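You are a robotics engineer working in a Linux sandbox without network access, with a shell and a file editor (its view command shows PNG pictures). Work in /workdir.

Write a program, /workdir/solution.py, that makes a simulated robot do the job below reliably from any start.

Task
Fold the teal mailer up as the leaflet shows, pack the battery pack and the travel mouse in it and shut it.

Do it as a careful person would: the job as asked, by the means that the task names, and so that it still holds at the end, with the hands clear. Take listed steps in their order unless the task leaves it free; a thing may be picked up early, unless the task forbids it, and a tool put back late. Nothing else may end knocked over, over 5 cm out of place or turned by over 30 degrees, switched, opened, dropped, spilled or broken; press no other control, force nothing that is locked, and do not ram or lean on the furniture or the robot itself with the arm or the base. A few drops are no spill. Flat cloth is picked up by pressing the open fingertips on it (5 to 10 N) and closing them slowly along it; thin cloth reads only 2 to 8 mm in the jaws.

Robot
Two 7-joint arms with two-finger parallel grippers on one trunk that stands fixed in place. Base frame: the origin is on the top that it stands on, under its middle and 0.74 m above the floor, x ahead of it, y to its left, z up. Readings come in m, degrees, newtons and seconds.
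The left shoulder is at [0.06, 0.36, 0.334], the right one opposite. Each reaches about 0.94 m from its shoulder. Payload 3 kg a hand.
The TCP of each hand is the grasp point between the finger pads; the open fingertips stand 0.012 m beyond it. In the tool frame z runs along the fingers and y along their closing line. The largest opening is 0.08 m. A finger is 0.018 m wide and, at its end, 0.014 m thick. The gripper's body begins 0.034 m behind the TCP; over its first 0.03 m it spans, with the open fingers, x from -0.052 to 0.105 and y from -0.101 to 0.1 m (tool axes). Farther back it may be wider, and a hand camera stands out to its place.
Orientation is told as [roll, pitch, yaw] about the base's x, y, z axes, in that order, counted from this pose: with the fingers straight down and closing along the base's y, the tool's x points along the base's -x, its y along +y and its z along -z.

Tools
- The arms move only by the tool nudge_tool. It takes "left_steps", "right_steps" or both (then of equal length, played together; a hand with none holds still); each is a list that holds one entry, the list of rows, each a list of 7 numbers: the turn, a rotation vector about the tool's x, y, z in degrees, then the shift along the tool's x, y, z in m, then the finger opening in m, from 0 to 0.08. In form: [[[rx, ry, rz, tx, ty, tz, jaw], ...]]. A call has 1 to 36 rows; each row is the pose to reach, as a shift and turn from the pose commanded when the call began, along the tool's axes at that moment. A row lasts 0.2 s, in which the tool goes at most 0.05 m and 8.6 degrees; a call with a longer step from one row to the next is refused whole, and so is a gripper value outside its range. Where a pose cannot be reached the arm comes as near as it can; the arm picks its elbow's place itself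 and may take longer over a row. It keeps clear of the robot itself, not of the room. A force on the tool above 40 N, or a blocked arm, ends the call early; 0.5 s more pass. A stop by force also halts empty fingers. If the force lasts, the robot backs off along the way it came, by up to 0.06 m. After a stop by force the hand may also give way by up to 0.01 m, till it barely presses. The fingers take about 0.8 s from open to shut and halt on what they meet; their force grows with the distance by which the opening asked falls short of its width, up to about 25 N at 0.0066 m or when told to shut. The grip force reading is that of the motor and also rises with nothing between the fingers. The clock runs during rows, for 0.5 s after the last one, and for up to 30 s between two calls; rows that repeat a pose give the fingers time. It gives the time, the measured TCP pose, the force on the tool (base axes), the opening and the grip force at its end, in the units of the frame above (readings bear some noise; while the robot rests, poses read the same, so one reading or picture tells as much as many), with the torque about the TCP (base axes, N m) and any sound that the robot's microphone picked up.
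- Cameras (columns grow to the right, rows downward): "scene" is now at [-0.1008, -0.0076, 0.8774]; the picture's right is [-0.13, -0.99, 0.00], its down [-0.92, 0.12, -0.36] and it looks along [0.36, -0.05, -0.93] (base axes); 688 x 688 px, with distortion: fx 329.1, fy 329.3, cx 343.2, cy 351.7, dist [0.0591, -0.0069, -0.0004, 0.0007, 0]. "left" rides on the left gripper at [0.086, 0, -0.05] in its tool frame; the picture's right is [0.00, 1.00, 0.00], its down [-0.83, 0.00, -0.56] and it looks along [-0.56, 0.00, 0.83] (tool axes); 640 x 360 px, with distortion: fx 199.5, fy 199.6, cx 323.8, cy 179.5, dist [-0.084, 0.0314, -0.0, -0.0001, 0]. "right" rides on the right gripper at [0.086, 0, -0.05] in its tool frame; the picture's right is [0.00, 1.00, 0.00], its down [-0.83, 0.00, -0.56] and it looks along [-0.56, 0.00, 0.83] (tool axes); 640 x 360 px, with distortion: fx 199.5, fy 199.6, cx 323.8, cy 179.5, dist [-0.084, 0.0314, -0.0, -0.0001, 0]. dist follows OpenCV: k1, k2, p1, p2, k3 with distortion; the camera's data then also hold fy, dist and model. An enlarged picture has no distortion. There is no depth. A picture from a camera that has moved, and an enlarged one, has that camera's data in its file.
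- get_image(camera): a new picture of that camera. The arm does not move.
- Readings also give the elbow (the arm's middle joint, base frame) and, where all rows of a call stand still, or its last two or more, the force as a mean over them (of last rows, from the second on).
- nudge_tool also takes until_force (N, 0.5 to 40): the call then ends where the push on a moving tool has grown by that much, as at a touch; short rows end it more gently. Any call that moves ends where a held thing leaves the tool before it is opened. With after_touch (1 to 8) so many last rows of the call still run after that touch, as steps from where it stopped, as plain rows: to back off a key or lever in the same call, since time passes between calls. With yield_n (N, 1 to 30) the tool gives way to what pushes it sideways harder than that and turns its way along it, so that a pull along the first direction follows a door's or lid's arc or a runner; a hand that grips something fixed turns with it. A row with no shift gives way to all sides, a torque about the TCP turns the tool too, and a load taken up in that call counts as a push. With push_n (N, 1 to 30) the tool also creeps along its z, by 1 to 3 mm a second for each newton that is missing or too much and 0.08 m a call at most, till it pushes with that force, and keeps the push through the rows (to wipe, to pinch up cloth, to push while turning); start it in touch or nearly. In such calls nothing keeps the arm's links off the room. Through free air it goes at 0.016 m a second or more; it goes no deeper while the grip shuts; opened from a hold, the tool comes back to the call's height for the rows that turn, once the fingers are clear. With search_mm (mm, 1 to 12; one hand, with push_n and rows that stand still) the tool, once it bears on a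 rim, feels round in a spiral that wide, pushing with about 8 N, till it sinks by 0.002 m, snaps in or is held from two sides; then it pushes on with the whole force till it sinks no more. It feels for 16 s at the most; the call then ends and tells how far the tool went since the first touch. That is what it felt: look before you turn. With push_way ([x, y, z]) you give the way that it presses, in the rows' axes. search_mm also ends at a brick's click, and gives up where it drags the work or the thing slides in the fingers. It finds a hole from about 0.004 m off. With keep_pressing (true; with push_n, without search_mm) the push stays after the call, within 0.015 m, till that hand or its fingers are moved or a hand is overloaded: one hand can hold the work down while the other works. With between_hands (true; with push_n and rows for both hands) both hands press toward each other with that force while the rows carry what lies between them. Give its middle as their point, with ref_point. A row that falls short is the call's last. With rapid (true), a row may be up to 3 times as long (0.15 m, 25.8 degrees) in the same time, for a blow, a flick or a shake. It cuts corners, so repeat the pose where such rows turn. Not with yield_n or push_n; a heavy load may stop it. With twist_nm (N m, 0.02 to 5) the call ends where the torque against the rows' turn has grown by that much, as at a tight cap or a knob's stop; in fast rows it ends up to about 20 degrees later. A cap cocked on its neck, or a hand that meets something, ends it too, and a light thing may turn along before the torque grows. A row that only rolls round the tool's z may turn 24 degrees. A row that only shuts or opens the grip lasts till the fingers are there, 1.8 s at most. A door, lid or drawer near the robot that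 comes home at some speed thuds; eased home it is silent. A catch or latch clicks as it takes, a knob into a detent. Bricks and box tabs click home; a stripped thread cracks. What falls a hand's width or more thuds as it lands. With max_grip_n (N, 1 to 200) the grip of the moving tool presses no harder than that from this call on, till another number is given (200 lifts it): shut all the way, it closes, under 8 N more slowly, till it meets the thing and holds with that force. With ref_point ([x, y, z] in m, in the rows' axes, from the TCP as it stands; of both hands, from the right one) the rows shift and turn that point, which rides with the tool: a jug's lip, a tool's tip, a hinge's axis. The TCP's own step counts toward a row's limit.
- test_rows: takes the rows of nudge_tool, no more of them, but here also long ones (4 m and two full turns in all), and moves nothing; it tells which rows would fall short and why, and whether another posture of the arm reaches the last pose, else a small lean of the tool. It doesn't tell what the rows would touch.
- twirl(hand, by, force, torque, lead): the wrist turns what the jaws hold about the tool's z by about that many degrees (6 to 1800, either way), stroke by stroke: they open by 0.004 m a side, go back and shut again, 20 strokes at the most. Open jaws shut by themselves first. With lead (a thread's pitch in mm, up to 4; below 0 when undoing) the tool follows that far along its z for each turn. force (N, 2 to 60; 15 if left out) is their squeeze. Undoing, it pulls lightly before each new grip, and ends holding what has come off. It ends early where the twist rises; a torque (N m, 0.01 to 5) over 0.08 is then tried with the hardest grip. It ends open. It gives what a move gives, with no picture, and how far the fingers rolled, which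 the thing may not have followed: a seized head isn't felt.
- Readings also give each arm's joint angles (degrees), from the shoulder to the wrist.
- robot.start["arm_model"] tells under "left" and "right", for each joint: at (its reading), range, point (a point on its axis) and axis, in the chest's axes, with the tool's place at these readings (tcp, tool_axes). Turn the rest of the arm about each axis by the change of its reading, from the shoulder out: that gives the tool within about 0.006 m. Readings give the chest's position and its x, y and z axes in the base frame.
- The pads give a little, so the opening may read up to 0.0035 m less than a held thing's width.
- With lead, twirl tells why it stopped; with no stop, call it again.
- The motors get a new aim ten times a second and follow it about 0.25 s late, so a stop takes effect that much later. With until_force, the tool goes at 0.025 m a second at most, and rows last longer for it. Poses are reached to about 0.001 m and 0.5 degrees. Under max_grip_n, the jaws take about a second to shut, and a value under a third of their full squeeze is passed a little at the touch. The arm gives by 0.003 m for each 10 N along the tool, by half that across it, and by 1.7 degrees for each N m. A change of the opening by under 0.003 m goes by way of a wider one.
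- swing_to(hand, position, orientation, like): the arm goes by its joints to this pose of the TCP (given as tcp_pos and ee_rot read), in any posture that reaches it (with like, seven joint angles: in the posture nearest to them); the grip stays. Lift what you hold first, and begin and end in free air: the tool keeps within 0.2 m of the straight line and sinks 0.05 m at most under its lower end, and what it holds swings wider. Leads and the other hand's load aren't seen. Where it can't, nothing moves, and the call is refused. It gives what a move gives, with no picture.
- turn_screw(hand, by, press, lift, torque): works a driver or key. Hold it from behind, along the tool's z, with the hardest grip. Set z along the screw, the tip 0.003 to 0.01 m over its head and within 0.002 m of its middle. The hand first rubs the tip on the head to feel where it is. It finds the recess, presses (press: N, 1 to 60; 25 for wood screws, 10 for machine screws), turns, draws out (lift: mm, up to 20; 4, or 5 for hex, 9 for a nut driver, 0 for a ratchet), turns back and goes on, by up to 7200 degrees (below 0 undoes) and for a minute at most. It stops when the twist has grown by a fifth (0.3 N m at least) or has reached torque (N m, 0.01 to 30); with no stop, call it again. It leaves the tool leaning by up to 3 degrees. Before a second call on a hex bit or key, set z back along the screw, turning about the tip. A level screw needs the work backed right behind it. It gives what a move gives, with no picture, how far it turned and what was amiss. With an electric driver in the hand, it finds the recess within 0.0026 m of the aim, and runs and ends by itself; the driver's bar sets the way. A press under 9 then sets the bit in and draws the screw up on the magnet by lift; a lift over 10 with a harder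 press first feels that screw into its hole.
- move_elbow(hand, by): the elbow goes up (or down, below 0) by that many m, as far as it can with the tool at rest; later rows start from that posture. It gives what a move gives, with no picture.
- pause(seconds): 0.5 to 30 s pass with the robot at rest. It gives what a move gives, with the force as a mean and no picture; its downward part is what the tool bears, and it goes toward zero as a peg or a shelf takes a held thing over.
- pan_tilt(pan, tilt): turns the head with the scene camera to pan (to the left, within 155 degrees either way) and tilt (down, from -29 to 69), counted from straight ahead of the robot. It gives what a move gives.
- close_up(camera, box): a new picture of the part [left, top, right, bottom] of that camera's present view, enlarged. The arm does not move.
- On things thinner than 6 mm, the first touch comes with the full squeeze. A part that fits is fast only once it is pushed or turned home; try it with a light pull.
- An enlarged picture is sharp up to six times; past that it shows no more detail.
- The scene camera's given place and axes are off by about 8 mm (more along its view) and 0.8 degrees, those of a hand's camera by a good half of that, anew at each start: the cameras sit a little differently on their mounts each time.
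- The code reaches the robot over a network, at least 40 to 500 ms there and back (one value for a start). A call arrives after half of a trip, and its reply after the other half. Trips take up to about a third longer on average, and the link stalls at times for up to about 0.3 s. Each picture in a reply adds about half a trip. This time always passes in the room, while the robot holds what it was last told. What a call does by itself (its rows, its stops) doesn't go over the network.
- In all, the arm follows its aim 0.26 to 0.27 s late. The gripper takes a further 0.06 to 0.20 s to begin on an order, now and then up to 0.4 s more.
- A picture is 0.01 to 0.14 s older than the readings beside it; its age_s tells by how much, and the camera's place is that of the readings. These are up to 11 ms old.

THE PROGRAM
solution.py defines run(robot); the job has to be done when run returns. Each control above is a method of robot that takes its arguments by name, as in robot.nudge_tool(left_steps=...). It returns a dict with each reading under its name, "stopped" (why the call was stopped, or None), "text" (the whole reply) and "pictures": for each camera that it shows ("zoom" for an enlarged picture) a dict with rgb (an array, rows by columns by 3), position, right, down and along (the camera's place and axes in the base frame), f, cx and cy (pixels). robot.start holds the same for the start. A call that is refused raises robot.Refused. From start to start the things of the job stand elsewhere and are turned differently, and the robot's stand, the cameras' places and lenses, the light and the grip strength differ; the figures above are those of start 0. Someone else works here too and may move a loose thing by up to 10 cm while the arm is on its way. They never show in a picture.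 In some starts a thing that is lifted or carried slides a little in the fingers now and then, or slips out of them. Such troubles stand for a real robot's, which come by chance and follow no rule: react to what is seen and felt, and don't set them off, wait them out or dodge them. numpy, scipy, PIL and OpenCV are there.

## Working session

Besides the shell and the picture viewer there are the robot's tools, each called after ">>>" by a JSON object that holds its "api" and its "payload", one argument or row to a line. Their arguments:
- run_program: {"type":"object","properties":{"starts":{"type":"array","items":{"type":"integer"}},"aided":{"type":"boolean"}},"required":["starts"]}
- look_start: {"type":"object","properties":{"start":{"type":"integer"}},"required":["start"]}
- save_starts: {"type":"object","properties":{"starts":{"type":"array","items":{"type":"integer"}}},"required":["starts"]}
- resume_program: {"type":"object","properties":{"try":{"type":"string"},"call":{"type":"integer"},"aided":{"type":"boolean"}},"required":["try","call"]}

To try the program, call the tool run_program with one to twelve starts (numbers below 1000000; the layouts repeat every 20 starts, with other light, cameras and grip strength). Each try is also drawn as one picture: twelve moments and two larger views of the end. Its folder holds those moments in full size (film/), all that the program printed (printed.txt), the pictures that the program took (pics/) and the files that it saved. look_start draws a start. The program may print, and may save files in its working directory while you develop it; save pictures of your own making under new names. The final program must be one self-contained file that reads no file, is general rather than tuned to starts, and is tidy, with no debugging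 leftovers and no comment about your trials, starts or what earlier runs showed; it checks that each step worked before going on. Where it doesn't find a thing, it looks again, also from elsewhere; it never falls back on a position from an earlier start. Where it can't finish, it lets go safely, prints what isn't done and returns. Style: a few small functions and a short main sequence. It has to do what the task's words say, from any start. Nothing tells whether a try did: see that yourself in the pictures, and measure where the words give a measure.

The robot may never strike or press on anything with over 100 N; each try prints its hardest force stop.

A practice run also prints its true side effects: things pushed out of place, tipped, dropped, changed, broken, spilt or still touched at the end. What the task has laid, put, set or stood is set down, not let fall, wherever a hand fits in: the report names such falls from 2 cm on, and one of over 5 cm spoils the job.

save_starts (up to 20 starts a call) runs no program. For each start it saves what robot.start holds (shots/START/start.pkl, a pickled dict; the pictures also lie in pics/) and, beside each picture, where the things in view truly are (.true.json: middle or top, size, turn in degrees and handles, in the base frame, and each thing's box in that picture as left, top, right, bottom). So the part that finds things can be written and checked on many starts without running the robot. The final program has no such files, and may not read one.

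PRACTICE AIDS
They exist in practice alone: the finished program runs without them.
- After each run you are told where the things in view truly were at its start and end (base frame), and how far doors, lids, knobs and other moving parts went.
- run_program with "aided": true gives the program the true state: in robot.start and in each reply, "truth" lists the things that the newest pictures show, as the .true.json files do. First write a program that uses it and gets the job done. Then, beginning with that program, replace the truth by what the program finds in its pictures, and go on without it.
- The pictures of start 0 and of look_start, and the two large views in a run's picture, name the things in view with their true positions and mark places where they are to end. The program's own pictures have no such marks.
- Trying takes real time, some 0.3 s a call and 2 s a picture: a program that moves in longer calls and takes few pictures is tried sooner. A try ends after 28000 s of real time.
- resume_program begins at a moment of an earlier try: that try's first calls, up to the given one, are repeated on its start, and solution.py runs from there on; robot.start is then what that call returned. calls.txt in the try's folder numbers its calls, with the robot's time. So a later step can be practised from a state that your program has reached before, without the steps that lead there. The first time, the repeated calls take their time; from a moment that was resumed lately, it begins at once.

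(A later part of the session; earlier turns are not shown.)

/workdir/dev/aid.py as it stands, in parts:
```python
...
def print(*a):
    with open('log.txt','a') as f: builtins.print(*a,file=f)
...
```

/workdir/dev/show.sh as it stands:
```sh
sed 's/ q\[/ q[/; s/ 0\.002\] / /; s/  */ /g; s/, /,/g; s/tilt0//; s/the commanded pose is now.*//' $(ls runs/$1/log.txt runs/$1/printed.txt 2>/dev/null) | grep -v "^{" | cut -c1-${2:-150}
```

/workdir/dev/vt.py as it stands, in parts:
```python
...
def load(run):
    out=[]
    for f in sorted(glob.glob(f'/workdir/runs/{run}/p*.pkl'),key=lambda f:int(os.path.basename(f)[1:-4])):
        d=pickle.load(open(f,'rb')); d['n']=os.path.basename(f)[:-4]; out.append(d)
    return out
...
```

```bash
cd /workdir; cat dev/vhead.py dev/vision.py dev/vt.py dev/v1.py dev/v2.py dev/v3.py dev/v4.py
```

```text
TEAL = 0.08              # card is at least this much more cyan than red, for its brightness
MOUNT_ERROR = np.array([0.008, 0.008, 0.008, 0.005, 0.005, 0.005])
CELL = 0.004
TABLE_GRID = np.moveaxis(np.mgrid[-0.06:0.66:CELL, -0.66:0.66:CELL, 0:1][..., 0], 0, 2)
Edges = namedtuple("Edges", "view owner marks across level weight")


def unit_rows(a):
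    return a / np.maximum(np.linalg.norm(a, axis=1, keepdims=True), 1e-9)


class View:
    """A picture freed of distortion, with its camera's place; `mount` is that camera's error: a turn and a shift."""

    def __init__(self, picture, mount):
        self.mount = mount
        self.given = picture["position"], np.column_stack([picture["right"], picture["down"], picture["along"]])
        self.lens = np.array([[picture["f"], 0, picture["cx"]], [0, picture.get("fy", picture["f"]), picture["cy"]], [0, 0, 1]])
        rgb = cv2.undistort(picture["rgb"], self.lens, np.array(picture.get("dist", np.zeros(5))))
        self.rgb = cv2.GaussianBlur(rgb.astype(np.float32), (0, 0), 0.6)
        red, green, blue = np.moveaxis(self.rgb, 2, 0)
        self.cyan = (green + blue) / 2 - red
        self.teal = self.cyan / (red + green + blue + 15)

    def place(self):
        position, R = self.given
        return position + R @ self.mount[3:], R @ cv2.Rodrigues(self.mount[:3])[0]

    def project(self, points):
        position, R = self.place()
        seen = (points - position) @ R @ self.lens.T
        return seen[..., :2] / np.maximum(seen[..., 2:], 0.005)

    def on_level(self, pixels, height):
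        """The points at that height which these pixels show."""
        position, R = self.place()
        rays = np.c_[pixels, np.ones(len(pixels))] @ np.linalg.inv(self.lens).T @ R.T
        return position + rays * (height - position[2]) / np.minimum(rays[:, 2:], -0.01)

    def sample(self, image, pixels):
        return cv2.remap(image, pixels.astype(np.float32), None, cv2.INTER_LINEAR)


def panels():
    """The blank's panels: name, parent, the way from its crease into it, and its outline, starting at the crease."""
    def mirrored(half):
        return half + [(-x, y) for x, y in half[::-1]]

    def both_edges(half):
        return half + [(x, -y) for x, y in half[::-1]]

    ear = [(87.5, 57.5), (134, 57.5), (137.8, 61.5), (137.8, 96), (112.5, 109.6), (87.5, 111.2)]
    wing = [(80, 116), (88, 117.5), (96, 121), (104, 127), (112, 135.5), (121, 146), (129.7, 160.5), (129.7, 194), (80, 211.5)]
    corner = [(53 + 22 * cos(a), 249 + 22 * sin(a)) for a in (0, 22, 45, 68, 90)]
    found = [("floor", None, Y, mirrored([(90.7, -54), (90.7, 54)])),
             ("front wall", "floor", -Y, mirrored([(87.5, -54), (87.5, -112.8), (11, -112.8), (5.5, -102.8)])),
             ("back wall", "floor", Y, mirrored([(87.5, 54), (87.5, 113)])),
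             ("lid", "back wall", Y, mirrored([(80, 113), (80, 218)])),
             ("tuck", "lid", Y, mirrored([(75, 218), *corner]))]
    for side, s in (("left", -1), ("right", 1)):
        for name, parent, outline in (("front ear", "front wall", [(x, -y) for x, y in ear]),
                                      ("back ear", "back wall", ear),
                                      ("wing", "lid", wing),
                                      ("outer wall", "floor", both_edges([(90.7, 55.3), (150, 55.3)])),
                                      ("wall top", f"{side} outer wall", both_edges([(150, 51.7), (156.5, 51.7)])),
                                      ("inner wall", f"{side} wall top", both_edges([(156.5, 49.9), (214.3, 49.9)]))):
            found.append((f"{side} {name}", parent, s * X, [(s * x, y) for x, y in outline]))
    return found


class Mailer:
    """The mailer as hinged panels. Its state is x and y in mm, its heading, and the angle of each crease."""

    def __init__(self):
        self.names, parents, self.outs, outlines = zip(*panels())
        self.parents = [self.names.index(name) if name else None for name in parents]
        self.outlines = [np.c_[outline, np.full(len(outline), CARD / 2)] for outline in outlines]
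        self.state = np.zeros(2 + len(self.names))
        self.chart = np.full((600, 600), -1, np.int16)
        marks = []
        for index, outline in enumerate(self.outlines):
            corners = outline[:, :2].astype(np.float32)
            cv2.fillPoly(self.chart, [np.round(corners + 300).astype(np.int32)], index)
            for start, end in zip(outline, np.roll(outline, -1, 0)):
                outward = unit(np.cross(end - start, Z)) * np.sign(cv2.contourArea(corners, True))
                count = int(np.linalg.norm(end - start) / 4)
                marks += [(index, start + (end - start) * (i + 0.5) / count, outward) for i in range(count)]
        self.owner, self.marks, self.outward = map(np.array, zip(*marks))
        beyond, parents = self.panel_at(self.marks + self.outward), np.array([-2, *self.parents[1:], -2])
        self.crease = np.where(parents[self.owner] == beyond, self.owner, np.where(parents[beyond] == self.owner, beyond, 0))

    def panel_at(self, points):
        column, row = np.clip(points + 300.5, 0, 599).astype(int).T[:2]
        return self.chart[row, column]

    def __getitem__(self, name):
        return self.state[2 + self.names.index(name)]

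    def __setitem__(self, name, angle):
        self.state[2 + self.names.index(name)] = angle

    def frame(self):
        return Frame(self.state[:2] * MM, self.state[2])

    def put(self, frame):
        self.state[:3] = *frame.origin[:2] / MM, frame.yaw

    def unfolded(self, state):
        """For each panel, the turn and the shift that take it from the flat blank to where it is, in mm."""
        folds = Rotation.from_rotvec(np.vstack([Z, np.cross(self.outs[1:], Z)]) * state[2:, None], degrees=True).as_matrix()
        turns, shifts = [folds[0]], [np.r_[state[:2], 0]]
        for fold, parent, outline in zip(folds[1:], self.parents[1:], self.outlines[1:]):
            turns.append(turns[parent] @ fold)
            shifts.append(shifts[parent] + (turns[parent] - turns[-1]) @ outline[0])
        return np.array(turns), np.array(shifts)

    def placed(self, state, owner, points):
        turns, shifts = self.unfolded(state)
        return (np.einsum("nij,nj->ni", turns[owner], points) + shifts[owner]) * MM

    def in_sight(self, view):
        """The outline's marks on the faces that a camera sees, unless another panel hides them."""
        turns, shifts = self.unfolded(self.state)
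        eyes = np.einsum("nji,nj->ni", turns, view.place()[0] / MM - shifts)
        marks = self.marks + np.outer(np.sign(eyes[self.owner, 2]), Z * CARD / 2)
        points = self.placed(self.state, self.owner, marks) / MM
        sight = unit_rows(eyes[self.owner] - marks)
        clear = (np.abs(sight[:, 2]) > 0.15) & ((self.crease == 0) | (self.state[2 + self.crease] > 25))
        for index, eye in enumerate(eyes):
            there = (points - shifts[index]) @ turns[index]
            part = (CARD / 2 - there[:, 2]) / (eye[2] - there[:, 2])
            met = self.panel_at(there + part[:, None] * (eye - there))
            clear &= (met != index) | (part < 0.003) | (part > 1) | (self.owner == index)
        return self.owner[clear], marks[clear], self.outward[clear]

    def edges(self, view, within):
        """For each mark in sight, the nearest end of the teal across its edge, if there is one within so many mm."""
        owner, marks, outward = self.in_sight(view)
        points, beside, along = (self.placed(self.state, owner, marks + by) for by in (0, outward, np.cross(outward, Z)))
        pixels = view.project(points)
        across = unit_rows(view.project(along) - pixels)[:, ::-1] * (1, -1)
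        across *= np.sign(np.sum(across * (view.project(beside) - pixels), 1))[:, None]
        scale = view.lens[0, 0] * MM / np.linalg.norm(points - view.place()[0], axis=1)
        offsets = np.arange(-24, 25)
        lines = pixels[:, None] + across[:, None] * offsets[:, None]
        cyan, teal = view.sample(view.cyan, lines), view.sample(view.teal, lines)
        drop = np.roll(cyan, 1, 1) - np.roll(cyan, -1, 1)
        before, after, inside = np.roll(drop, 1, 1), np.roll(drop, -1, 1), np.roll(teal, 2, 1)
        ends = (drop > before) & (drop >= after) & (drop > 4) & (inside > TEAL) & (inside - np.roll(teal, -2, 1) > 0.1)
        ends &= np.abs(offsets) < np.minimum(within * scale + 1.5, 22)[:, None]
        rows, best = np.arange(len(marks)), np.argmin(np.where(ends, np.abs(offsets), 99), 1)
        peak = ((before - after) / np.minimum(before + after - 2 * drop, -1e-3) / 2)[rows, best]
        level = np.sum(across * pixels, 1) + offsets[best] + peak
        found = ends[rows, best] & np.all((pixels > 25) & (pixels < np.array(view.teal.shape[::-1]) - 25), 1)
        return Edges(view, *(a[found] for a in (owner, marks, across, level, 1 / np.hypot(0.6, 0.6 * scale))))

    def misses(self, state, edges):
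        pixels = edges.view.project(self.placed(state, edges.owner, edges.marks))
        return (np.sum(edges.across * pixels, 1) - edges.level) * edges.weight

    def fit(self, views, slack, mounts=()):
        """Move the state, each part within its slack, till the outline lies on the edges in the pictures.

        Cameras whose mounts are given are calibrated along with it."""
        free = np.flatnonzero(slack)
        spread = np.concatenate([slack[free], *[MOUNT_ERROR] * len(mounts)])
        prior = np.r_[self.state[free], np.zeros(6 * len(mounts))]
        values = np.concatenate([self.state[free], *mounts])

        def misses(values):
            self.state[free] = values[:len(free)]
            for mount, value in zip(mounts, values[len(free):].reshape(-1, 6)):
                mount[:] = value
            return np.concatenate([self.misses(self.state, edges) for edges in found])

        for within in (16, 12, 8, 5, 3, 2, 2):
            found = [self.edges(view, within) for view in views]
            slopes = np.column_stack([misses(values + change / 100) for change in np.diag(spread)])
            now = misses(values)
            slopes, step = (slopes - now[:, None]) * 100, np.zeros(len(values))
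            for _ in range(5):
                trust = 0.2 / (1 + ((now + slopes @ step) / (within / 2)) ** 2)
                step = np.linalg.solve(slopes.T * trust @ slopes + np.eye(len(step)),
                                       (prior - values) / spread - slopes.T * trust @ now)
            values = values + step * spread
            now = misses(values)
        return np.sum(np.abs(now) < 1.5)

    def shadow(self, view, to_pixels, shape):
        """The mailer's silhouette, drawn where a function puts its corners."""
        image = np.zeros(shape, np.uint8)
        for turned, shift, outline in zip(*self.unfolded(self.state), self.outlines):
            cv2.fillPoly(image, [np.round(to_pixels(view.project((outline @ turned.T + shift) * MM))).astype(np.int32)], 1)
        return image

    def search(self, view):
        """Find the mailer, folded as far as it is, anywhere on the table."""
        teal = (view.sample(view.teal, view.project(TABLE_GRID)) > TEAL).astype(np.float32)
        teal, best = cv2.copyMakeBorder(teal, 100, 100, 100, 100, cv2.BORDER_CONSTANT), (0, 0, 0)
        for yaw in range(0, 360, 3):
            self.put(Frame(PIVOT, yaw))
            shape = self.shadow(view, lambda p: (view.on_level(p, 0) - PIVOT)[:, 1::-1] / CELL + 100, (201, 201))
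            scores = cv2.matchTemplate(teal, 2.0 * shape.astype(np.float32) - cv2.dilate(shape, np.ones((9, 9))), cv2.TM_CCORR)
            best = max(best, (scores.max() / shape.sum(), scores.argmax(), yaw))
        self.put(Frame(TABLE_GRID.reshape(-1, 3)[best[1]], best[2]))
        return best[0]
"""offline perception harness"""
import sys,glob,pickle,time,os
os.environ['OMP_NUM_THREADS']='1'; os.environ['OPENBLAS_NUM_THREADS']='1'
exec(open('/workdir/dev/base.py').read()+open('/workdir/dev/steps.py').read().split('def work_place')[0]+open('/workdir/dev/vhead.py').read()+open('/workdir/dev/vision.py').read())
cv2.setNumThreads(1)
from PIL import Image
np.set_printoptions(precision=2,suppress=True,linewidth=200)
a=open('/workdir/dev/aid.py').read(); exec(a[a.index('PARTS='):a.index('def aside')])
NAME=lambda k:k.replace('lid wing','wing').replace('tuck flap','tuck')
def tangles(d): return {NAME(t['name'][12:]):t['now'] for t in d['truth'] if 'now' in t and 'mailer' in t['name']}
def load(run):
    out=[]
    for f in sorted(glob.glob(f'/workdir/runs/{run}/p*.pkl'),key=lambda f:int(os.path.basename(f)[1:-4])):
        d=pickle.load(open(f,'rb')); d['n']=os.path.basename(f)[:-4]; out.append(d)
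    return out
def views(d,mounts,cams=None): return [View(p,mounts['scene' if c=='zoom' else c]) for c,p in d['pictures'].items() if not cams or c in cams]
def err(M,d):
    t=true_box(d); f=M.frame(); return np.r_[t.local(f.origin)[:2],wrap(f.yaw-t.yaw)]
def calibrate(D):
    mounts={c:np.zeros(6) for c in ('scene','left','right')}; M=Mailer()
    sc=M.search(views(D[0],mounts,['scene'])[0]); e0=err(M,D[0])
    V=[v for d in D[1:6] for v in views(d,mounts)]+views(D[0],mounts,['left','right'])
    slack=np.zeros(19); slack[:3]=10,10,3
    n=M.fit(V,slack,list(mounts.values())); return M,mounts,sc,e0,n,V
def draw(M,v,zoom=1):
    im=cv2.resize(np.clip(v.rgb*1.3,0,255).astype(np.uint8),None,fx=zoom,fy=zoom,interpolation=cv2.INTER_CUBIC)
    o,m,_=M.in_sight(v); P=lambda p:tuple(np.round((p+.5)*zoom-.5).astype(int))
    for p in v.project(M.placed(M.state,o,m)): cv2.circle(im,P(np.clip(p,-9999,9999)),1,(255,0,0),-1)
    e=M.edges(v,2)
    for p in v.project(M.placed(M.state,e.owner,e.marks)): cv2.circle(im,P(p),1,(255,255,0),-1)
    return im
exec(open('/workdir/dev/vt.py').read())
for run in sorted(glob.glob('/workdir/runs/06[4-9]_*')):
    run=os.path.basename(run); D=load(run)[:6]
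    if len(D)<6 or D[1].get('tag')!='calib': continue
    t=time.time(); M,mounts,sc,e0,n,V=calibrate(D)
    print(run,'%.2f'%sc,e0,'->',err(M,D[0]),n,'%.1fs'%(time.time()-t),'rms',np.array([np.median(np.abs(M.misses(M.state,M.edges(v,2)))) for v in V]))
Image.fromarray(draw(M,V[1],2)).save('/workdir/pics/m.png')
exec(open('/workdir/dev/vt.py').read())
from collections import defaultdict
R=defaultdict(list); per=defaultdict(list)
for run in sorted(glob.glob('/workdir/runs/069_*')):
    D=load(os.path.basename(run))[:6]; M,mounts,sc,e0,n,V=calibrate(D); print({k:(v*[57.3,57.3,57.3,1e3,1e3,1e3]).round(1).tolist() for k,v in mounts.items()})
    for i,v in enumerate(V[:5]):
        e=M.edges(v,3); r=M.misses(M.state,e)/e.weight; P=M.placed(M.state,e.owner,e.marks); sc=v.lens[0,0]*MM/((P-v.place()[0])@v.place()[1][:,2])
        per[i]+=list(-r/sc)
        for o,m,x in zip(e.owner,e.marks,-r/sc):
            ol=M.outlines[o][:,:2]; a,b=ol,np.roll(ol,-1,0); t=np.clip(np.sum((m[:2]-a)*(b-a),1)/np.sum((b-a)**2,1),0,1); k=np.argmin(np.linalg.norm(a+t[:,None]*(b-a)-m[:2],axis=1))
            R[(M.names[o].replace('left ','').replace('right ',''),)+tuple(sorted([tuple(np.abs(a[k]).round(1).tolist()),tuple(np.abs(b[k]).round(1).tolist())]))].append(x)
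for k in sorted(R):
    if len(R[k])>25: print(k,len(R[k]),'%.2f'%np.median(R[k]))
print({i:round(float(np.median(x)),2) for i,x in per.items()})
Image.fromarray(draw(M,V[1],2)).save('/workdir/pics/m.png')
exec(open('/workdir/dev/vt.py').read())
from collections import defaultdict
rng=np.random.default_rng(0); E=defaultdict(list); A=defaultdict(list); ims=[]
noise=float(os.environ.get('NZ',4))
for run in sys.argv[1:]:
    D=load(run); M,mounts,sc,e0,n,V=calibrate(D); known={}
    for d in D:
        if d.get('truth'): known.update(tangles(d))
        if 'tag' not in d or 'zoom' not in d['pictures'] or len(d['pictures'])<3 or d['tag'] in('parked','shifted','again'): continue
        t=true_box(d); T=tangles(d)
        M.state[:]=0; M.put(t); M.state[:3]+=rng.normal(size=3)*[noise,noise,noise/2.5]
        for k,v in known.items(): M[k]=v+rng.normal()*noise*.7*(abs(v)>3)
        slack=np.r_[8,8,3,np.where(np.abs(M.state[3:])>3,5,2)]
        V=views(d,mounts); t0=time.time(); n=M.fit(V,slack); e=err(M,d); E[d['tag']].append(np.r_[e,n,time.time()-t0])
        for k,v in T.items():
            if abs(v)>3: A[d['tag'],k].append(M[k]-v)
        if os.environ.get('SHOW')==d['tag']: ims.append(np.vstack([cv2.resize(draw(M,V[0]),(640,640)),draw(M,V[1]),draw(M,V[2])]))
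for k,v in E.items():
    v=np.array(v); bad={n:np.round(a).astype(int).tolist() for (t,n),a in A.items() if t==k and np.abs(a).max()>3.5}
    print('%-9s'%k,'mean',v[:,:3].mean(0),'max',np.abs(v[:,:3]).max(0),'n',int(v[:,3].min()),'%.1fs'%v[:,4].mean(),bad)
if ims: Image.fromarray(np.hstack(ims[:3])).save('/workdir/pics/m.png')
exec(open('/workdir/dev/vt.py').read())
from collections import defaultdict
Q={'R':['front wall','right front ear','right back ear'],'fw2':['front wall'],'earsR':['right front ear','right back ear','left front ear','left back ear','front wall'],'earsL':['left front ear','left back ear','left outer wall'],'creased':['left outer wall'],'bw':['back wall'],'creased2':['right outer wall'],'packed':['tuck','left wing','right wing'],'wing1':['right wing','left wing','tuck'],'wing2':['left wing'],'shut':['lid','left wing']}
out=defaultdict(list)
for run in sys.argv[1:]:
    D=load(run); M,mounts,sc,e0,n,V=calibrate(D); known={}; seen=set()
    for d in D:
        if d.get('truth'): known.update(tangles(d))
        if d.get('tag') not in Q or d['tag'] in seen: continue
        seen.add(d['tag']); M.state[:]=0; M.put(true_box(d))
        for k,v in known.items(): M[k]=v
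        V=views(d,mounts); M.fit(V,np.r_[3,3,1,np.where(np.abs(M.state[3:])>3,1,0)])
        for k in Q[d['tag']]:
            keep=M[k]; A=np.arange(-30,130,4); S=[]
            for a in A: M[k]=a; S.append(sum(len(M.edges(v,.8).owner) for v in V))
            M[k]=keep; S=np.array(S); tr=known.get(k,0); near=np.abs(A-tr)<7; far=np.abs(A-tr)>18
            out[d['tag'],k].append('%d/%d:%+d'%(A[S.argmax()],tr,S[near].max()-S[far].max()))
for k,v in out.items(): print(*k,' '.join(v))
```

```bash
cd /workdir; cat > dev/v5.py <<'E'
exec(open('/workdir/dev/vt.py').read())
ims=[]
for run in ['069_start0','069_start15','069_start16','069_start3']:
    D=load(run); d=D[0]
    ims.append(np.vstack([cv2.resize(d['pictures']['scene']['rgb'],(480,480)),cv2.resize(d['pictures']['left']['rgb'],(480,270)),cv2.resize(d['pictures']['right']['rgb'],(480,270))]))
    print([ (t['name'],t['centre'],t.get('size'),t.get('yaw')) for t in d['truth'] if 'mailer' not in t['name']])
Image.fromarray(np.hstack(ims)).save('/workdir/pics/m.png')
E
python dev/v5.py
```

```text
[('battery pack', [0.272, 0.32, 0.008], [0.054, 0.032, 0.016], -108.0), ('travel mouse', [0.305, -0.38, 0.013], [0.052, 0.087, 0.026], 96.0), ('red trackball ball', [0.153, -0.482, 0.024], [0.034, 0.034, 0.034], 154.0), ('small white dish', [0.153, -0.482, 0.01], [0.07, 0.068, 0.019], 154.0)]
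[('battery pack', [0.312, 0.546, 0.008], [0.054, 0.032, 0.016], 105.0), ('travel mouse', [0.164, -0.145, 0.013], [0.052, 0.087, 0.026], -160.0)]
[('battery pack', [0.313, 0.149, 0.008], [0.054, 0.032, 0.016], -175.0), ('travel mouse', [0.255, -0.48, 0.013], [0.052, 0.087, 0.026], 96.0), ('red trackball ball', [0.094, -0.55, 0.024], [0.034, 0.034, 0.034], -147.0)]
[('battery pack', [0.174, 0.094, 0.008], [0.054, 0.032, 0.016], 115.0), ('travel mouse', [0.305, -0.48, 0.013], [0.052, 0.087, 0.026], 96.0), ('red trackball ball', [0.151, -0.554, 0.024], [0.034, 0.034, 0.034], 175.0), ('small white dish', [0.151, -0.554, 0.01], [0.07, 0.068, 0.019], 175.0)]
```

View /workdir/pics/m.png

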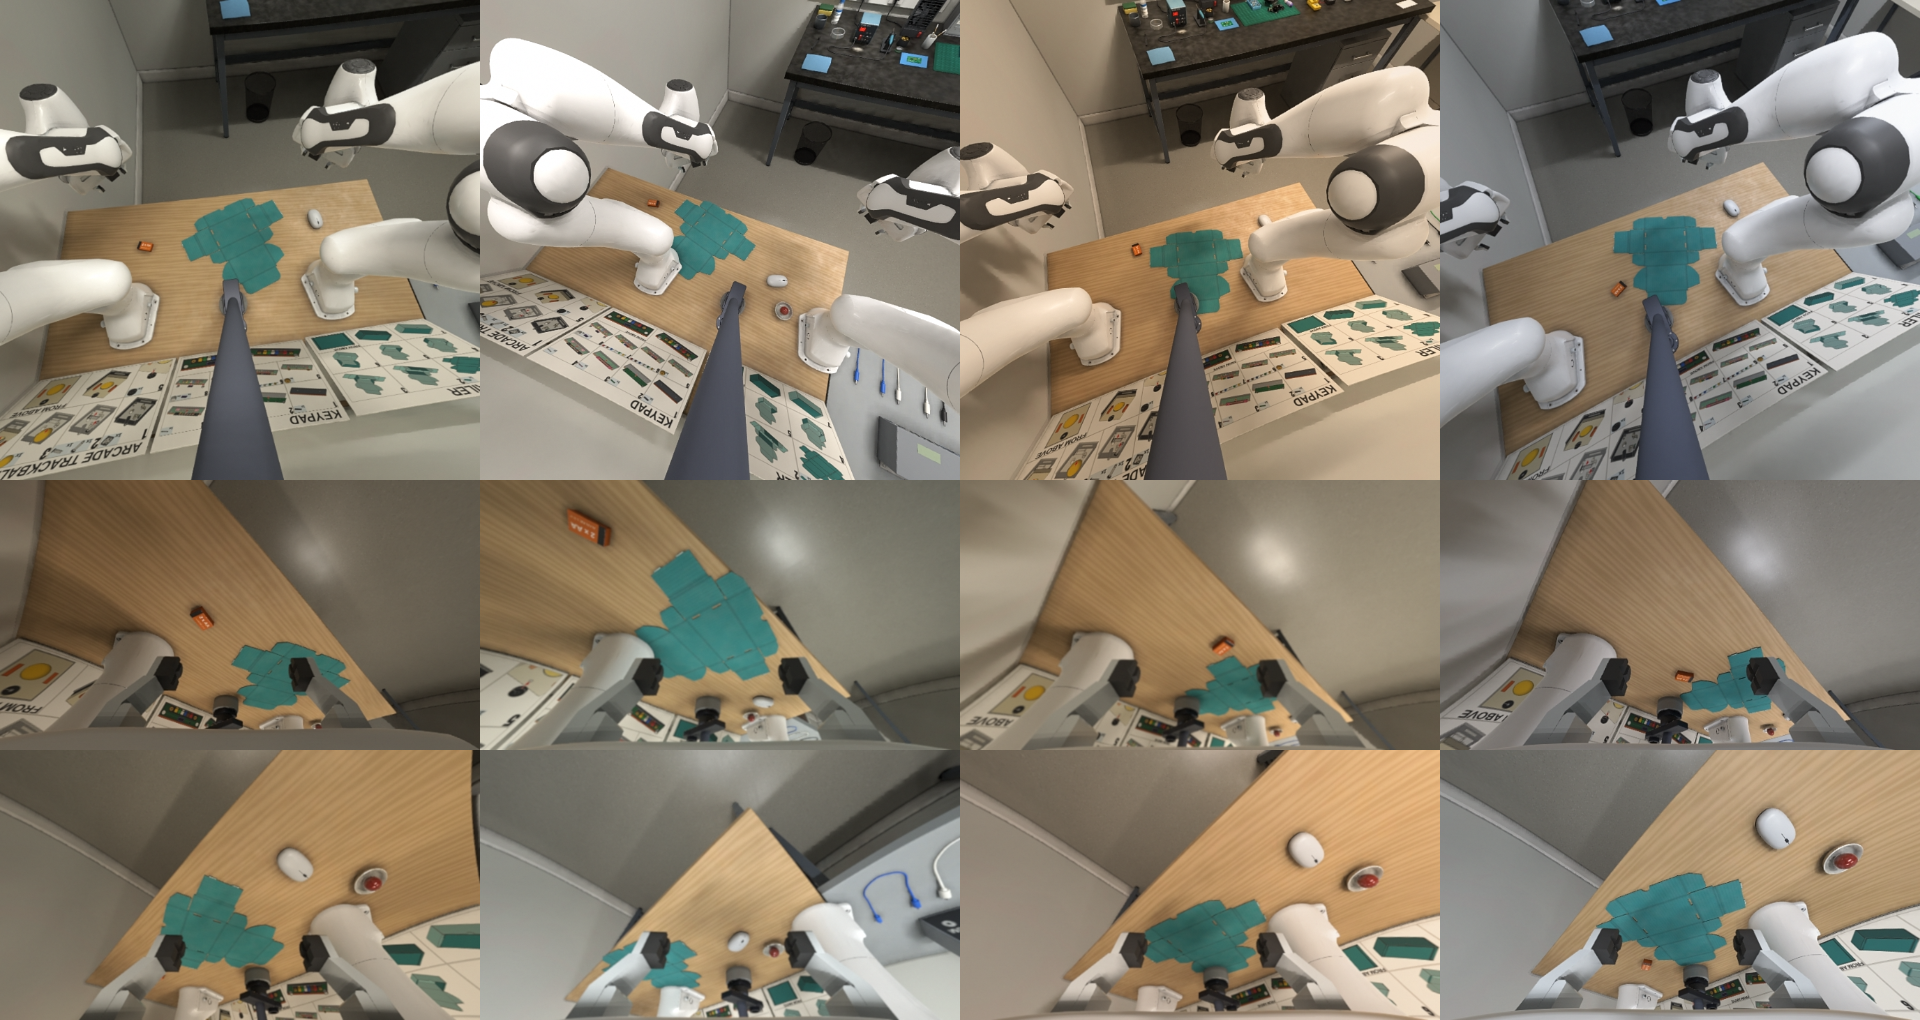

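```bash
cd /workdir; for s in 0 3 12 15; do echo "== $s"; sh dev/show.sh 069_start$s 230 | sed -n '/== fifth/,$p' | sed 's/L[BF]E=[0-9-]* //g; s/R[BF]E=[0-9-]* //g; s/[LR][IO]W=[0-9-]* //g; s/[LR]WT=[0-9-]* //g; s/ q\[.*//' ; done
```

```text
== 0
== fifth 811.6
 p88 wing2 BW=88 FW=86 LLW=19 lid=12 RLW=89 TF=46 @[0.366,0.032,-88.0 
hold t=823 l p[0.3516,0.1283,0.0734] d[-0.5 0.5 3.1] F[-3.4,-0.7,19.5] g0.0
 p89 l BW=87 FW=86 LLW=19 lid=12 RLW=89 TF=46 @[0.366,0.031,-88.0 
48 t=833 r p[0.3521,0.0466,0.1245] d[1.6 0.1 1.9] F[2.0,0.4,5.7] g0.075
 p90 l BW=88 FW=86 LLW=7 lid=45 RLW=89 TF=69 @[0.365,0.031,-88.0 
113 t=839 r p[0.3511,0.0475,0.111] d[-1.2 1. 1.1] F[-1.8,-0.3,2.3] g0.057
 p91 l BW=88 FW=86 lid=50 RLW=89 TF=103 @[0.365,0.031,-88.0 
67 t=843 r p[0.3427,0.0466,0.0905] d[0.8 0.4 1.5] F[1.0,-1.2,3.9] g0.0554
 p92 l BW=88 FW=86 LLW=-12 lid=65 RLW=89 TF=106 @[0.365,0.031,-88.0 
78 t=846 r p[0.3325,0.047,0.087] d[1.2 1.2 3.7] F[0.3,-3.4,8.5] g0.0723
 p93 l BW=89 FW=86 LLW=-23 lid=74 RLW=89 TF=62 @[0.365,0.031,-88.0 
90 t=854 r p[0.3323,0.0473,0.0788] d[-0.3 -0.6 5.5] F[-3.2,-3.8,18.3] g0.0709
 p94 l BW=88 FW=86 LLW=-27 lid=88 RLW=89 TF=27 @[0.365,0.033,-88.0 
 p95 l BW=88 FW=86 LLW=-11 lid=68 RLW=89 TF=41 @[0.364,0.033,-88.0 
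 p96 shut LLW=-9 lid=55 RLW=89 TF=41 @[0.364,0.033,-88.0 
== 3
== fifth 750.5
 p89 wing2 BW=88 FW=86 LLW=17 lid=13 RLW=93 TF=46 @[0.371,0.039,-85.0 
hold t=760 l p[0.3512,0.1343,0.0733] d[-0.3 0.7 3.1] F[-1.7,0.0,19.3] g0.0
 p90 l BW=88 FW=86 LLW=17 lid=13 RLW=93 TF=46 @[0.371,0.039,-85.0 
48 t=770 r p[0.3559,0.052,0.1249] d[ 1.1 -0.6 2.3] F[0.5,1.3,6.5] g0.0753
 p91 l BW=89 FW=86 lid=45 RLW=93 TF=67 @[0.371,0.039,-85.0 
113 t=774 r p[0.3557,0.0532,0.1095] d[-0.8 0.4 -0.4] F[-2.7,0.0,2.8] g0.0585
 p92 l BW=89 FW=86 LLW=-6 lid=50 RLW=93 TF=101 @[0.371,0.038,-86.0 
67 t=777 r p[0.3468,0.0524,0.091] d[0.6 0.5 2. ] F[-1.7,0.5,3.9] g0.0558
 p93 l BW=89 FW=86 LLW=-15 lid=64 RLW=93 TF=105 @[0.371,0.038,-86.0 
78 t=780 r p[0.3371,0.0518,0.0877] d[1.5 0.8 4.4] F[-0.5,-0.5,8.8] g0.0723
 p94 l BW=89 FW=86 LLW=-22 lid=73 RLW=93 TF=62 @[0.371,0.038,-86.0 
90 t=788 r p[0.3373,0.0524,0.0787] d[-0.2 -0.8 5.4] F[-2.1,-5.4,18.2] g0.0712
 p95 l BW=89 FW=86 LLW=-27 lid=88 RLW=93 TF=27 @[0.372,0.04,-86.0 
 p96 l BW=89 FW=86 LLW=-12 lid=67 RLW=93 TF=43 @[0.371,0.04,-86.0 
 p97 shut LLW=-10 lid=55 RLW=93 TF=43 @[0.371,0.04,-86.0 
== 12
== fifth 701.7
 p86 wing2 BW=90 FW=86 LLW=20 lid=8 RLW=92 TF=44 @[0.374,0.038,-90.0 
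hold t=710 l p[0.3624,0.1353,0.0734] d[-0.6 0.9 3.1] F[-4.3,0.8,19.5] g0.0
 p87 l BW=90 FW=86 LLW=20 lid=8 RLW=92 TF=44 @[0.374,0.038,-90.0 
48 t=720 r p[0.3614,0.0522,0.1256] d[ 2.3 -0.8 3. ] F[0.5,-1.5,5.8] g0.0774
 p88 l BW=90 FW=86 LLW=10 lid=40 RLW=92 TF=73 @[0.374,0.038,-91.0 
113 t=725 r p[0.3606,0.054,0.1106] d[-0.2 1. 0.7] F[-2.1,-0.5,2.9] g0.0565
 p89 l BW=91 FW=86 LLW=2 lid=47 RLW=92 TF=106 @[0.373,0.038,-91.0 
67 t=728 r p[0.3504,0.0537,0.091] d[0. 0.7 2. ] F[-0.5,1.9,4.9] g0.0554
 p90 l BW=91 FW=86 LLW=-12 lid=62 RLW=92 TF=108 @[0.373,0.037,-91.0 
78 t=731 r p[0.3415,0.0538,0.087] d[1.7 0.8 3.7] F[0.3,-2.2,9.6] g0.0726
 p91 l BW=91 FW=85 LLW=-22 lid=71 RLW=92 TF=99 @[0.373,0.037,-91.0 
90 t=738 r p[0.3409,0.0546,0.076] d[-0.4 -0.7 5.9] F[-3.9,-4.2,19.9] g0.0722
 p92 l BW=90 FW=85 LLW=-29 lid=90 RLW=92 TF=90 @[0.374,0.04,-91.0 
 p93 l BW=89 FW=85 LLW=-29 lid=91 RLW=91 TF=88 @[0.374,0.04,-91.0 
 p94 shut LLW=-29 lid=91 RLW=91 @[0.374,0.04,-91.0 
== 15
== fifth 741.6
 p86 wing2 BW=89 FW=86 LLW=35 lid=12 RLW=90 TF=45 @[0.328,0.045,-83.0 
hold t=751 l p[0.3031,0.1397,0.073] d[-0.3 0.6 2.9] F[-1.4,-0.2,18.2] g0.0
 p87 l BW=89 FW=86 LLW=35 lid=12 RLW=90 TF=45 @[0.328,0.045,-83.0 
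48 t=761 r p[0.3123,0.0589,0.1268] d[1. 0.8 4.2] F[2.5,-0.2,8.4] g0.0751
 p88 l BW=90 FW=86 LLW=14 lid=41 RLW=90 TF=70 @[0.328,0.045,-83.0 
113 t=766 r p[0.3131,0.0589,0.1116] d[0.1 0.6 1.7] F[1.1,1.6,2.7] g0.0576
 p89 l BW=90 FW=86 LLW=8 lid=45 RLW=90 TF=106 @[0.327,0.045,-84.0 
67 t=770 r p[0.3015,0.0576,0.0905] d[-1.2 0.6 1.5] F[-2.9,-1.1,6.4] g0.0552
 p90 l BW=90 FW=86 LLW=-14 lid=64 RLW=90 TF=106 @[0.327,0.044,-84.0 
78 t=774 r p[0.2936,0.0558,0.087] d[1.4 0.1 3.7] F[1.6,-3.4,8.1] g0.0723
 p91 l BW=90 FW=85 LLW=-22 lid=72 RLW=90 TF=98 @[0.327,0.044,-84.0 
90 t=781 r p[0.2925,0.0569,0.0761] d[-0.4 -0.4 4.8] F[-3.7,-2.9,16.0] g0.0714
 p92 l BW=90 FW=85 LLW=-27 lid=90 RLW=90 TF=89 @[0.326,0.047,-84.0 
 p93 l BW=89 FW=85 LLW=-27 lid=91 RLW=90 TF=88 @[0.326,0.047,-84.0 
 p94 shut BW=89 LLW=-27 lid=91 RLW=90 @[0.326,0.047,-84.0 
```

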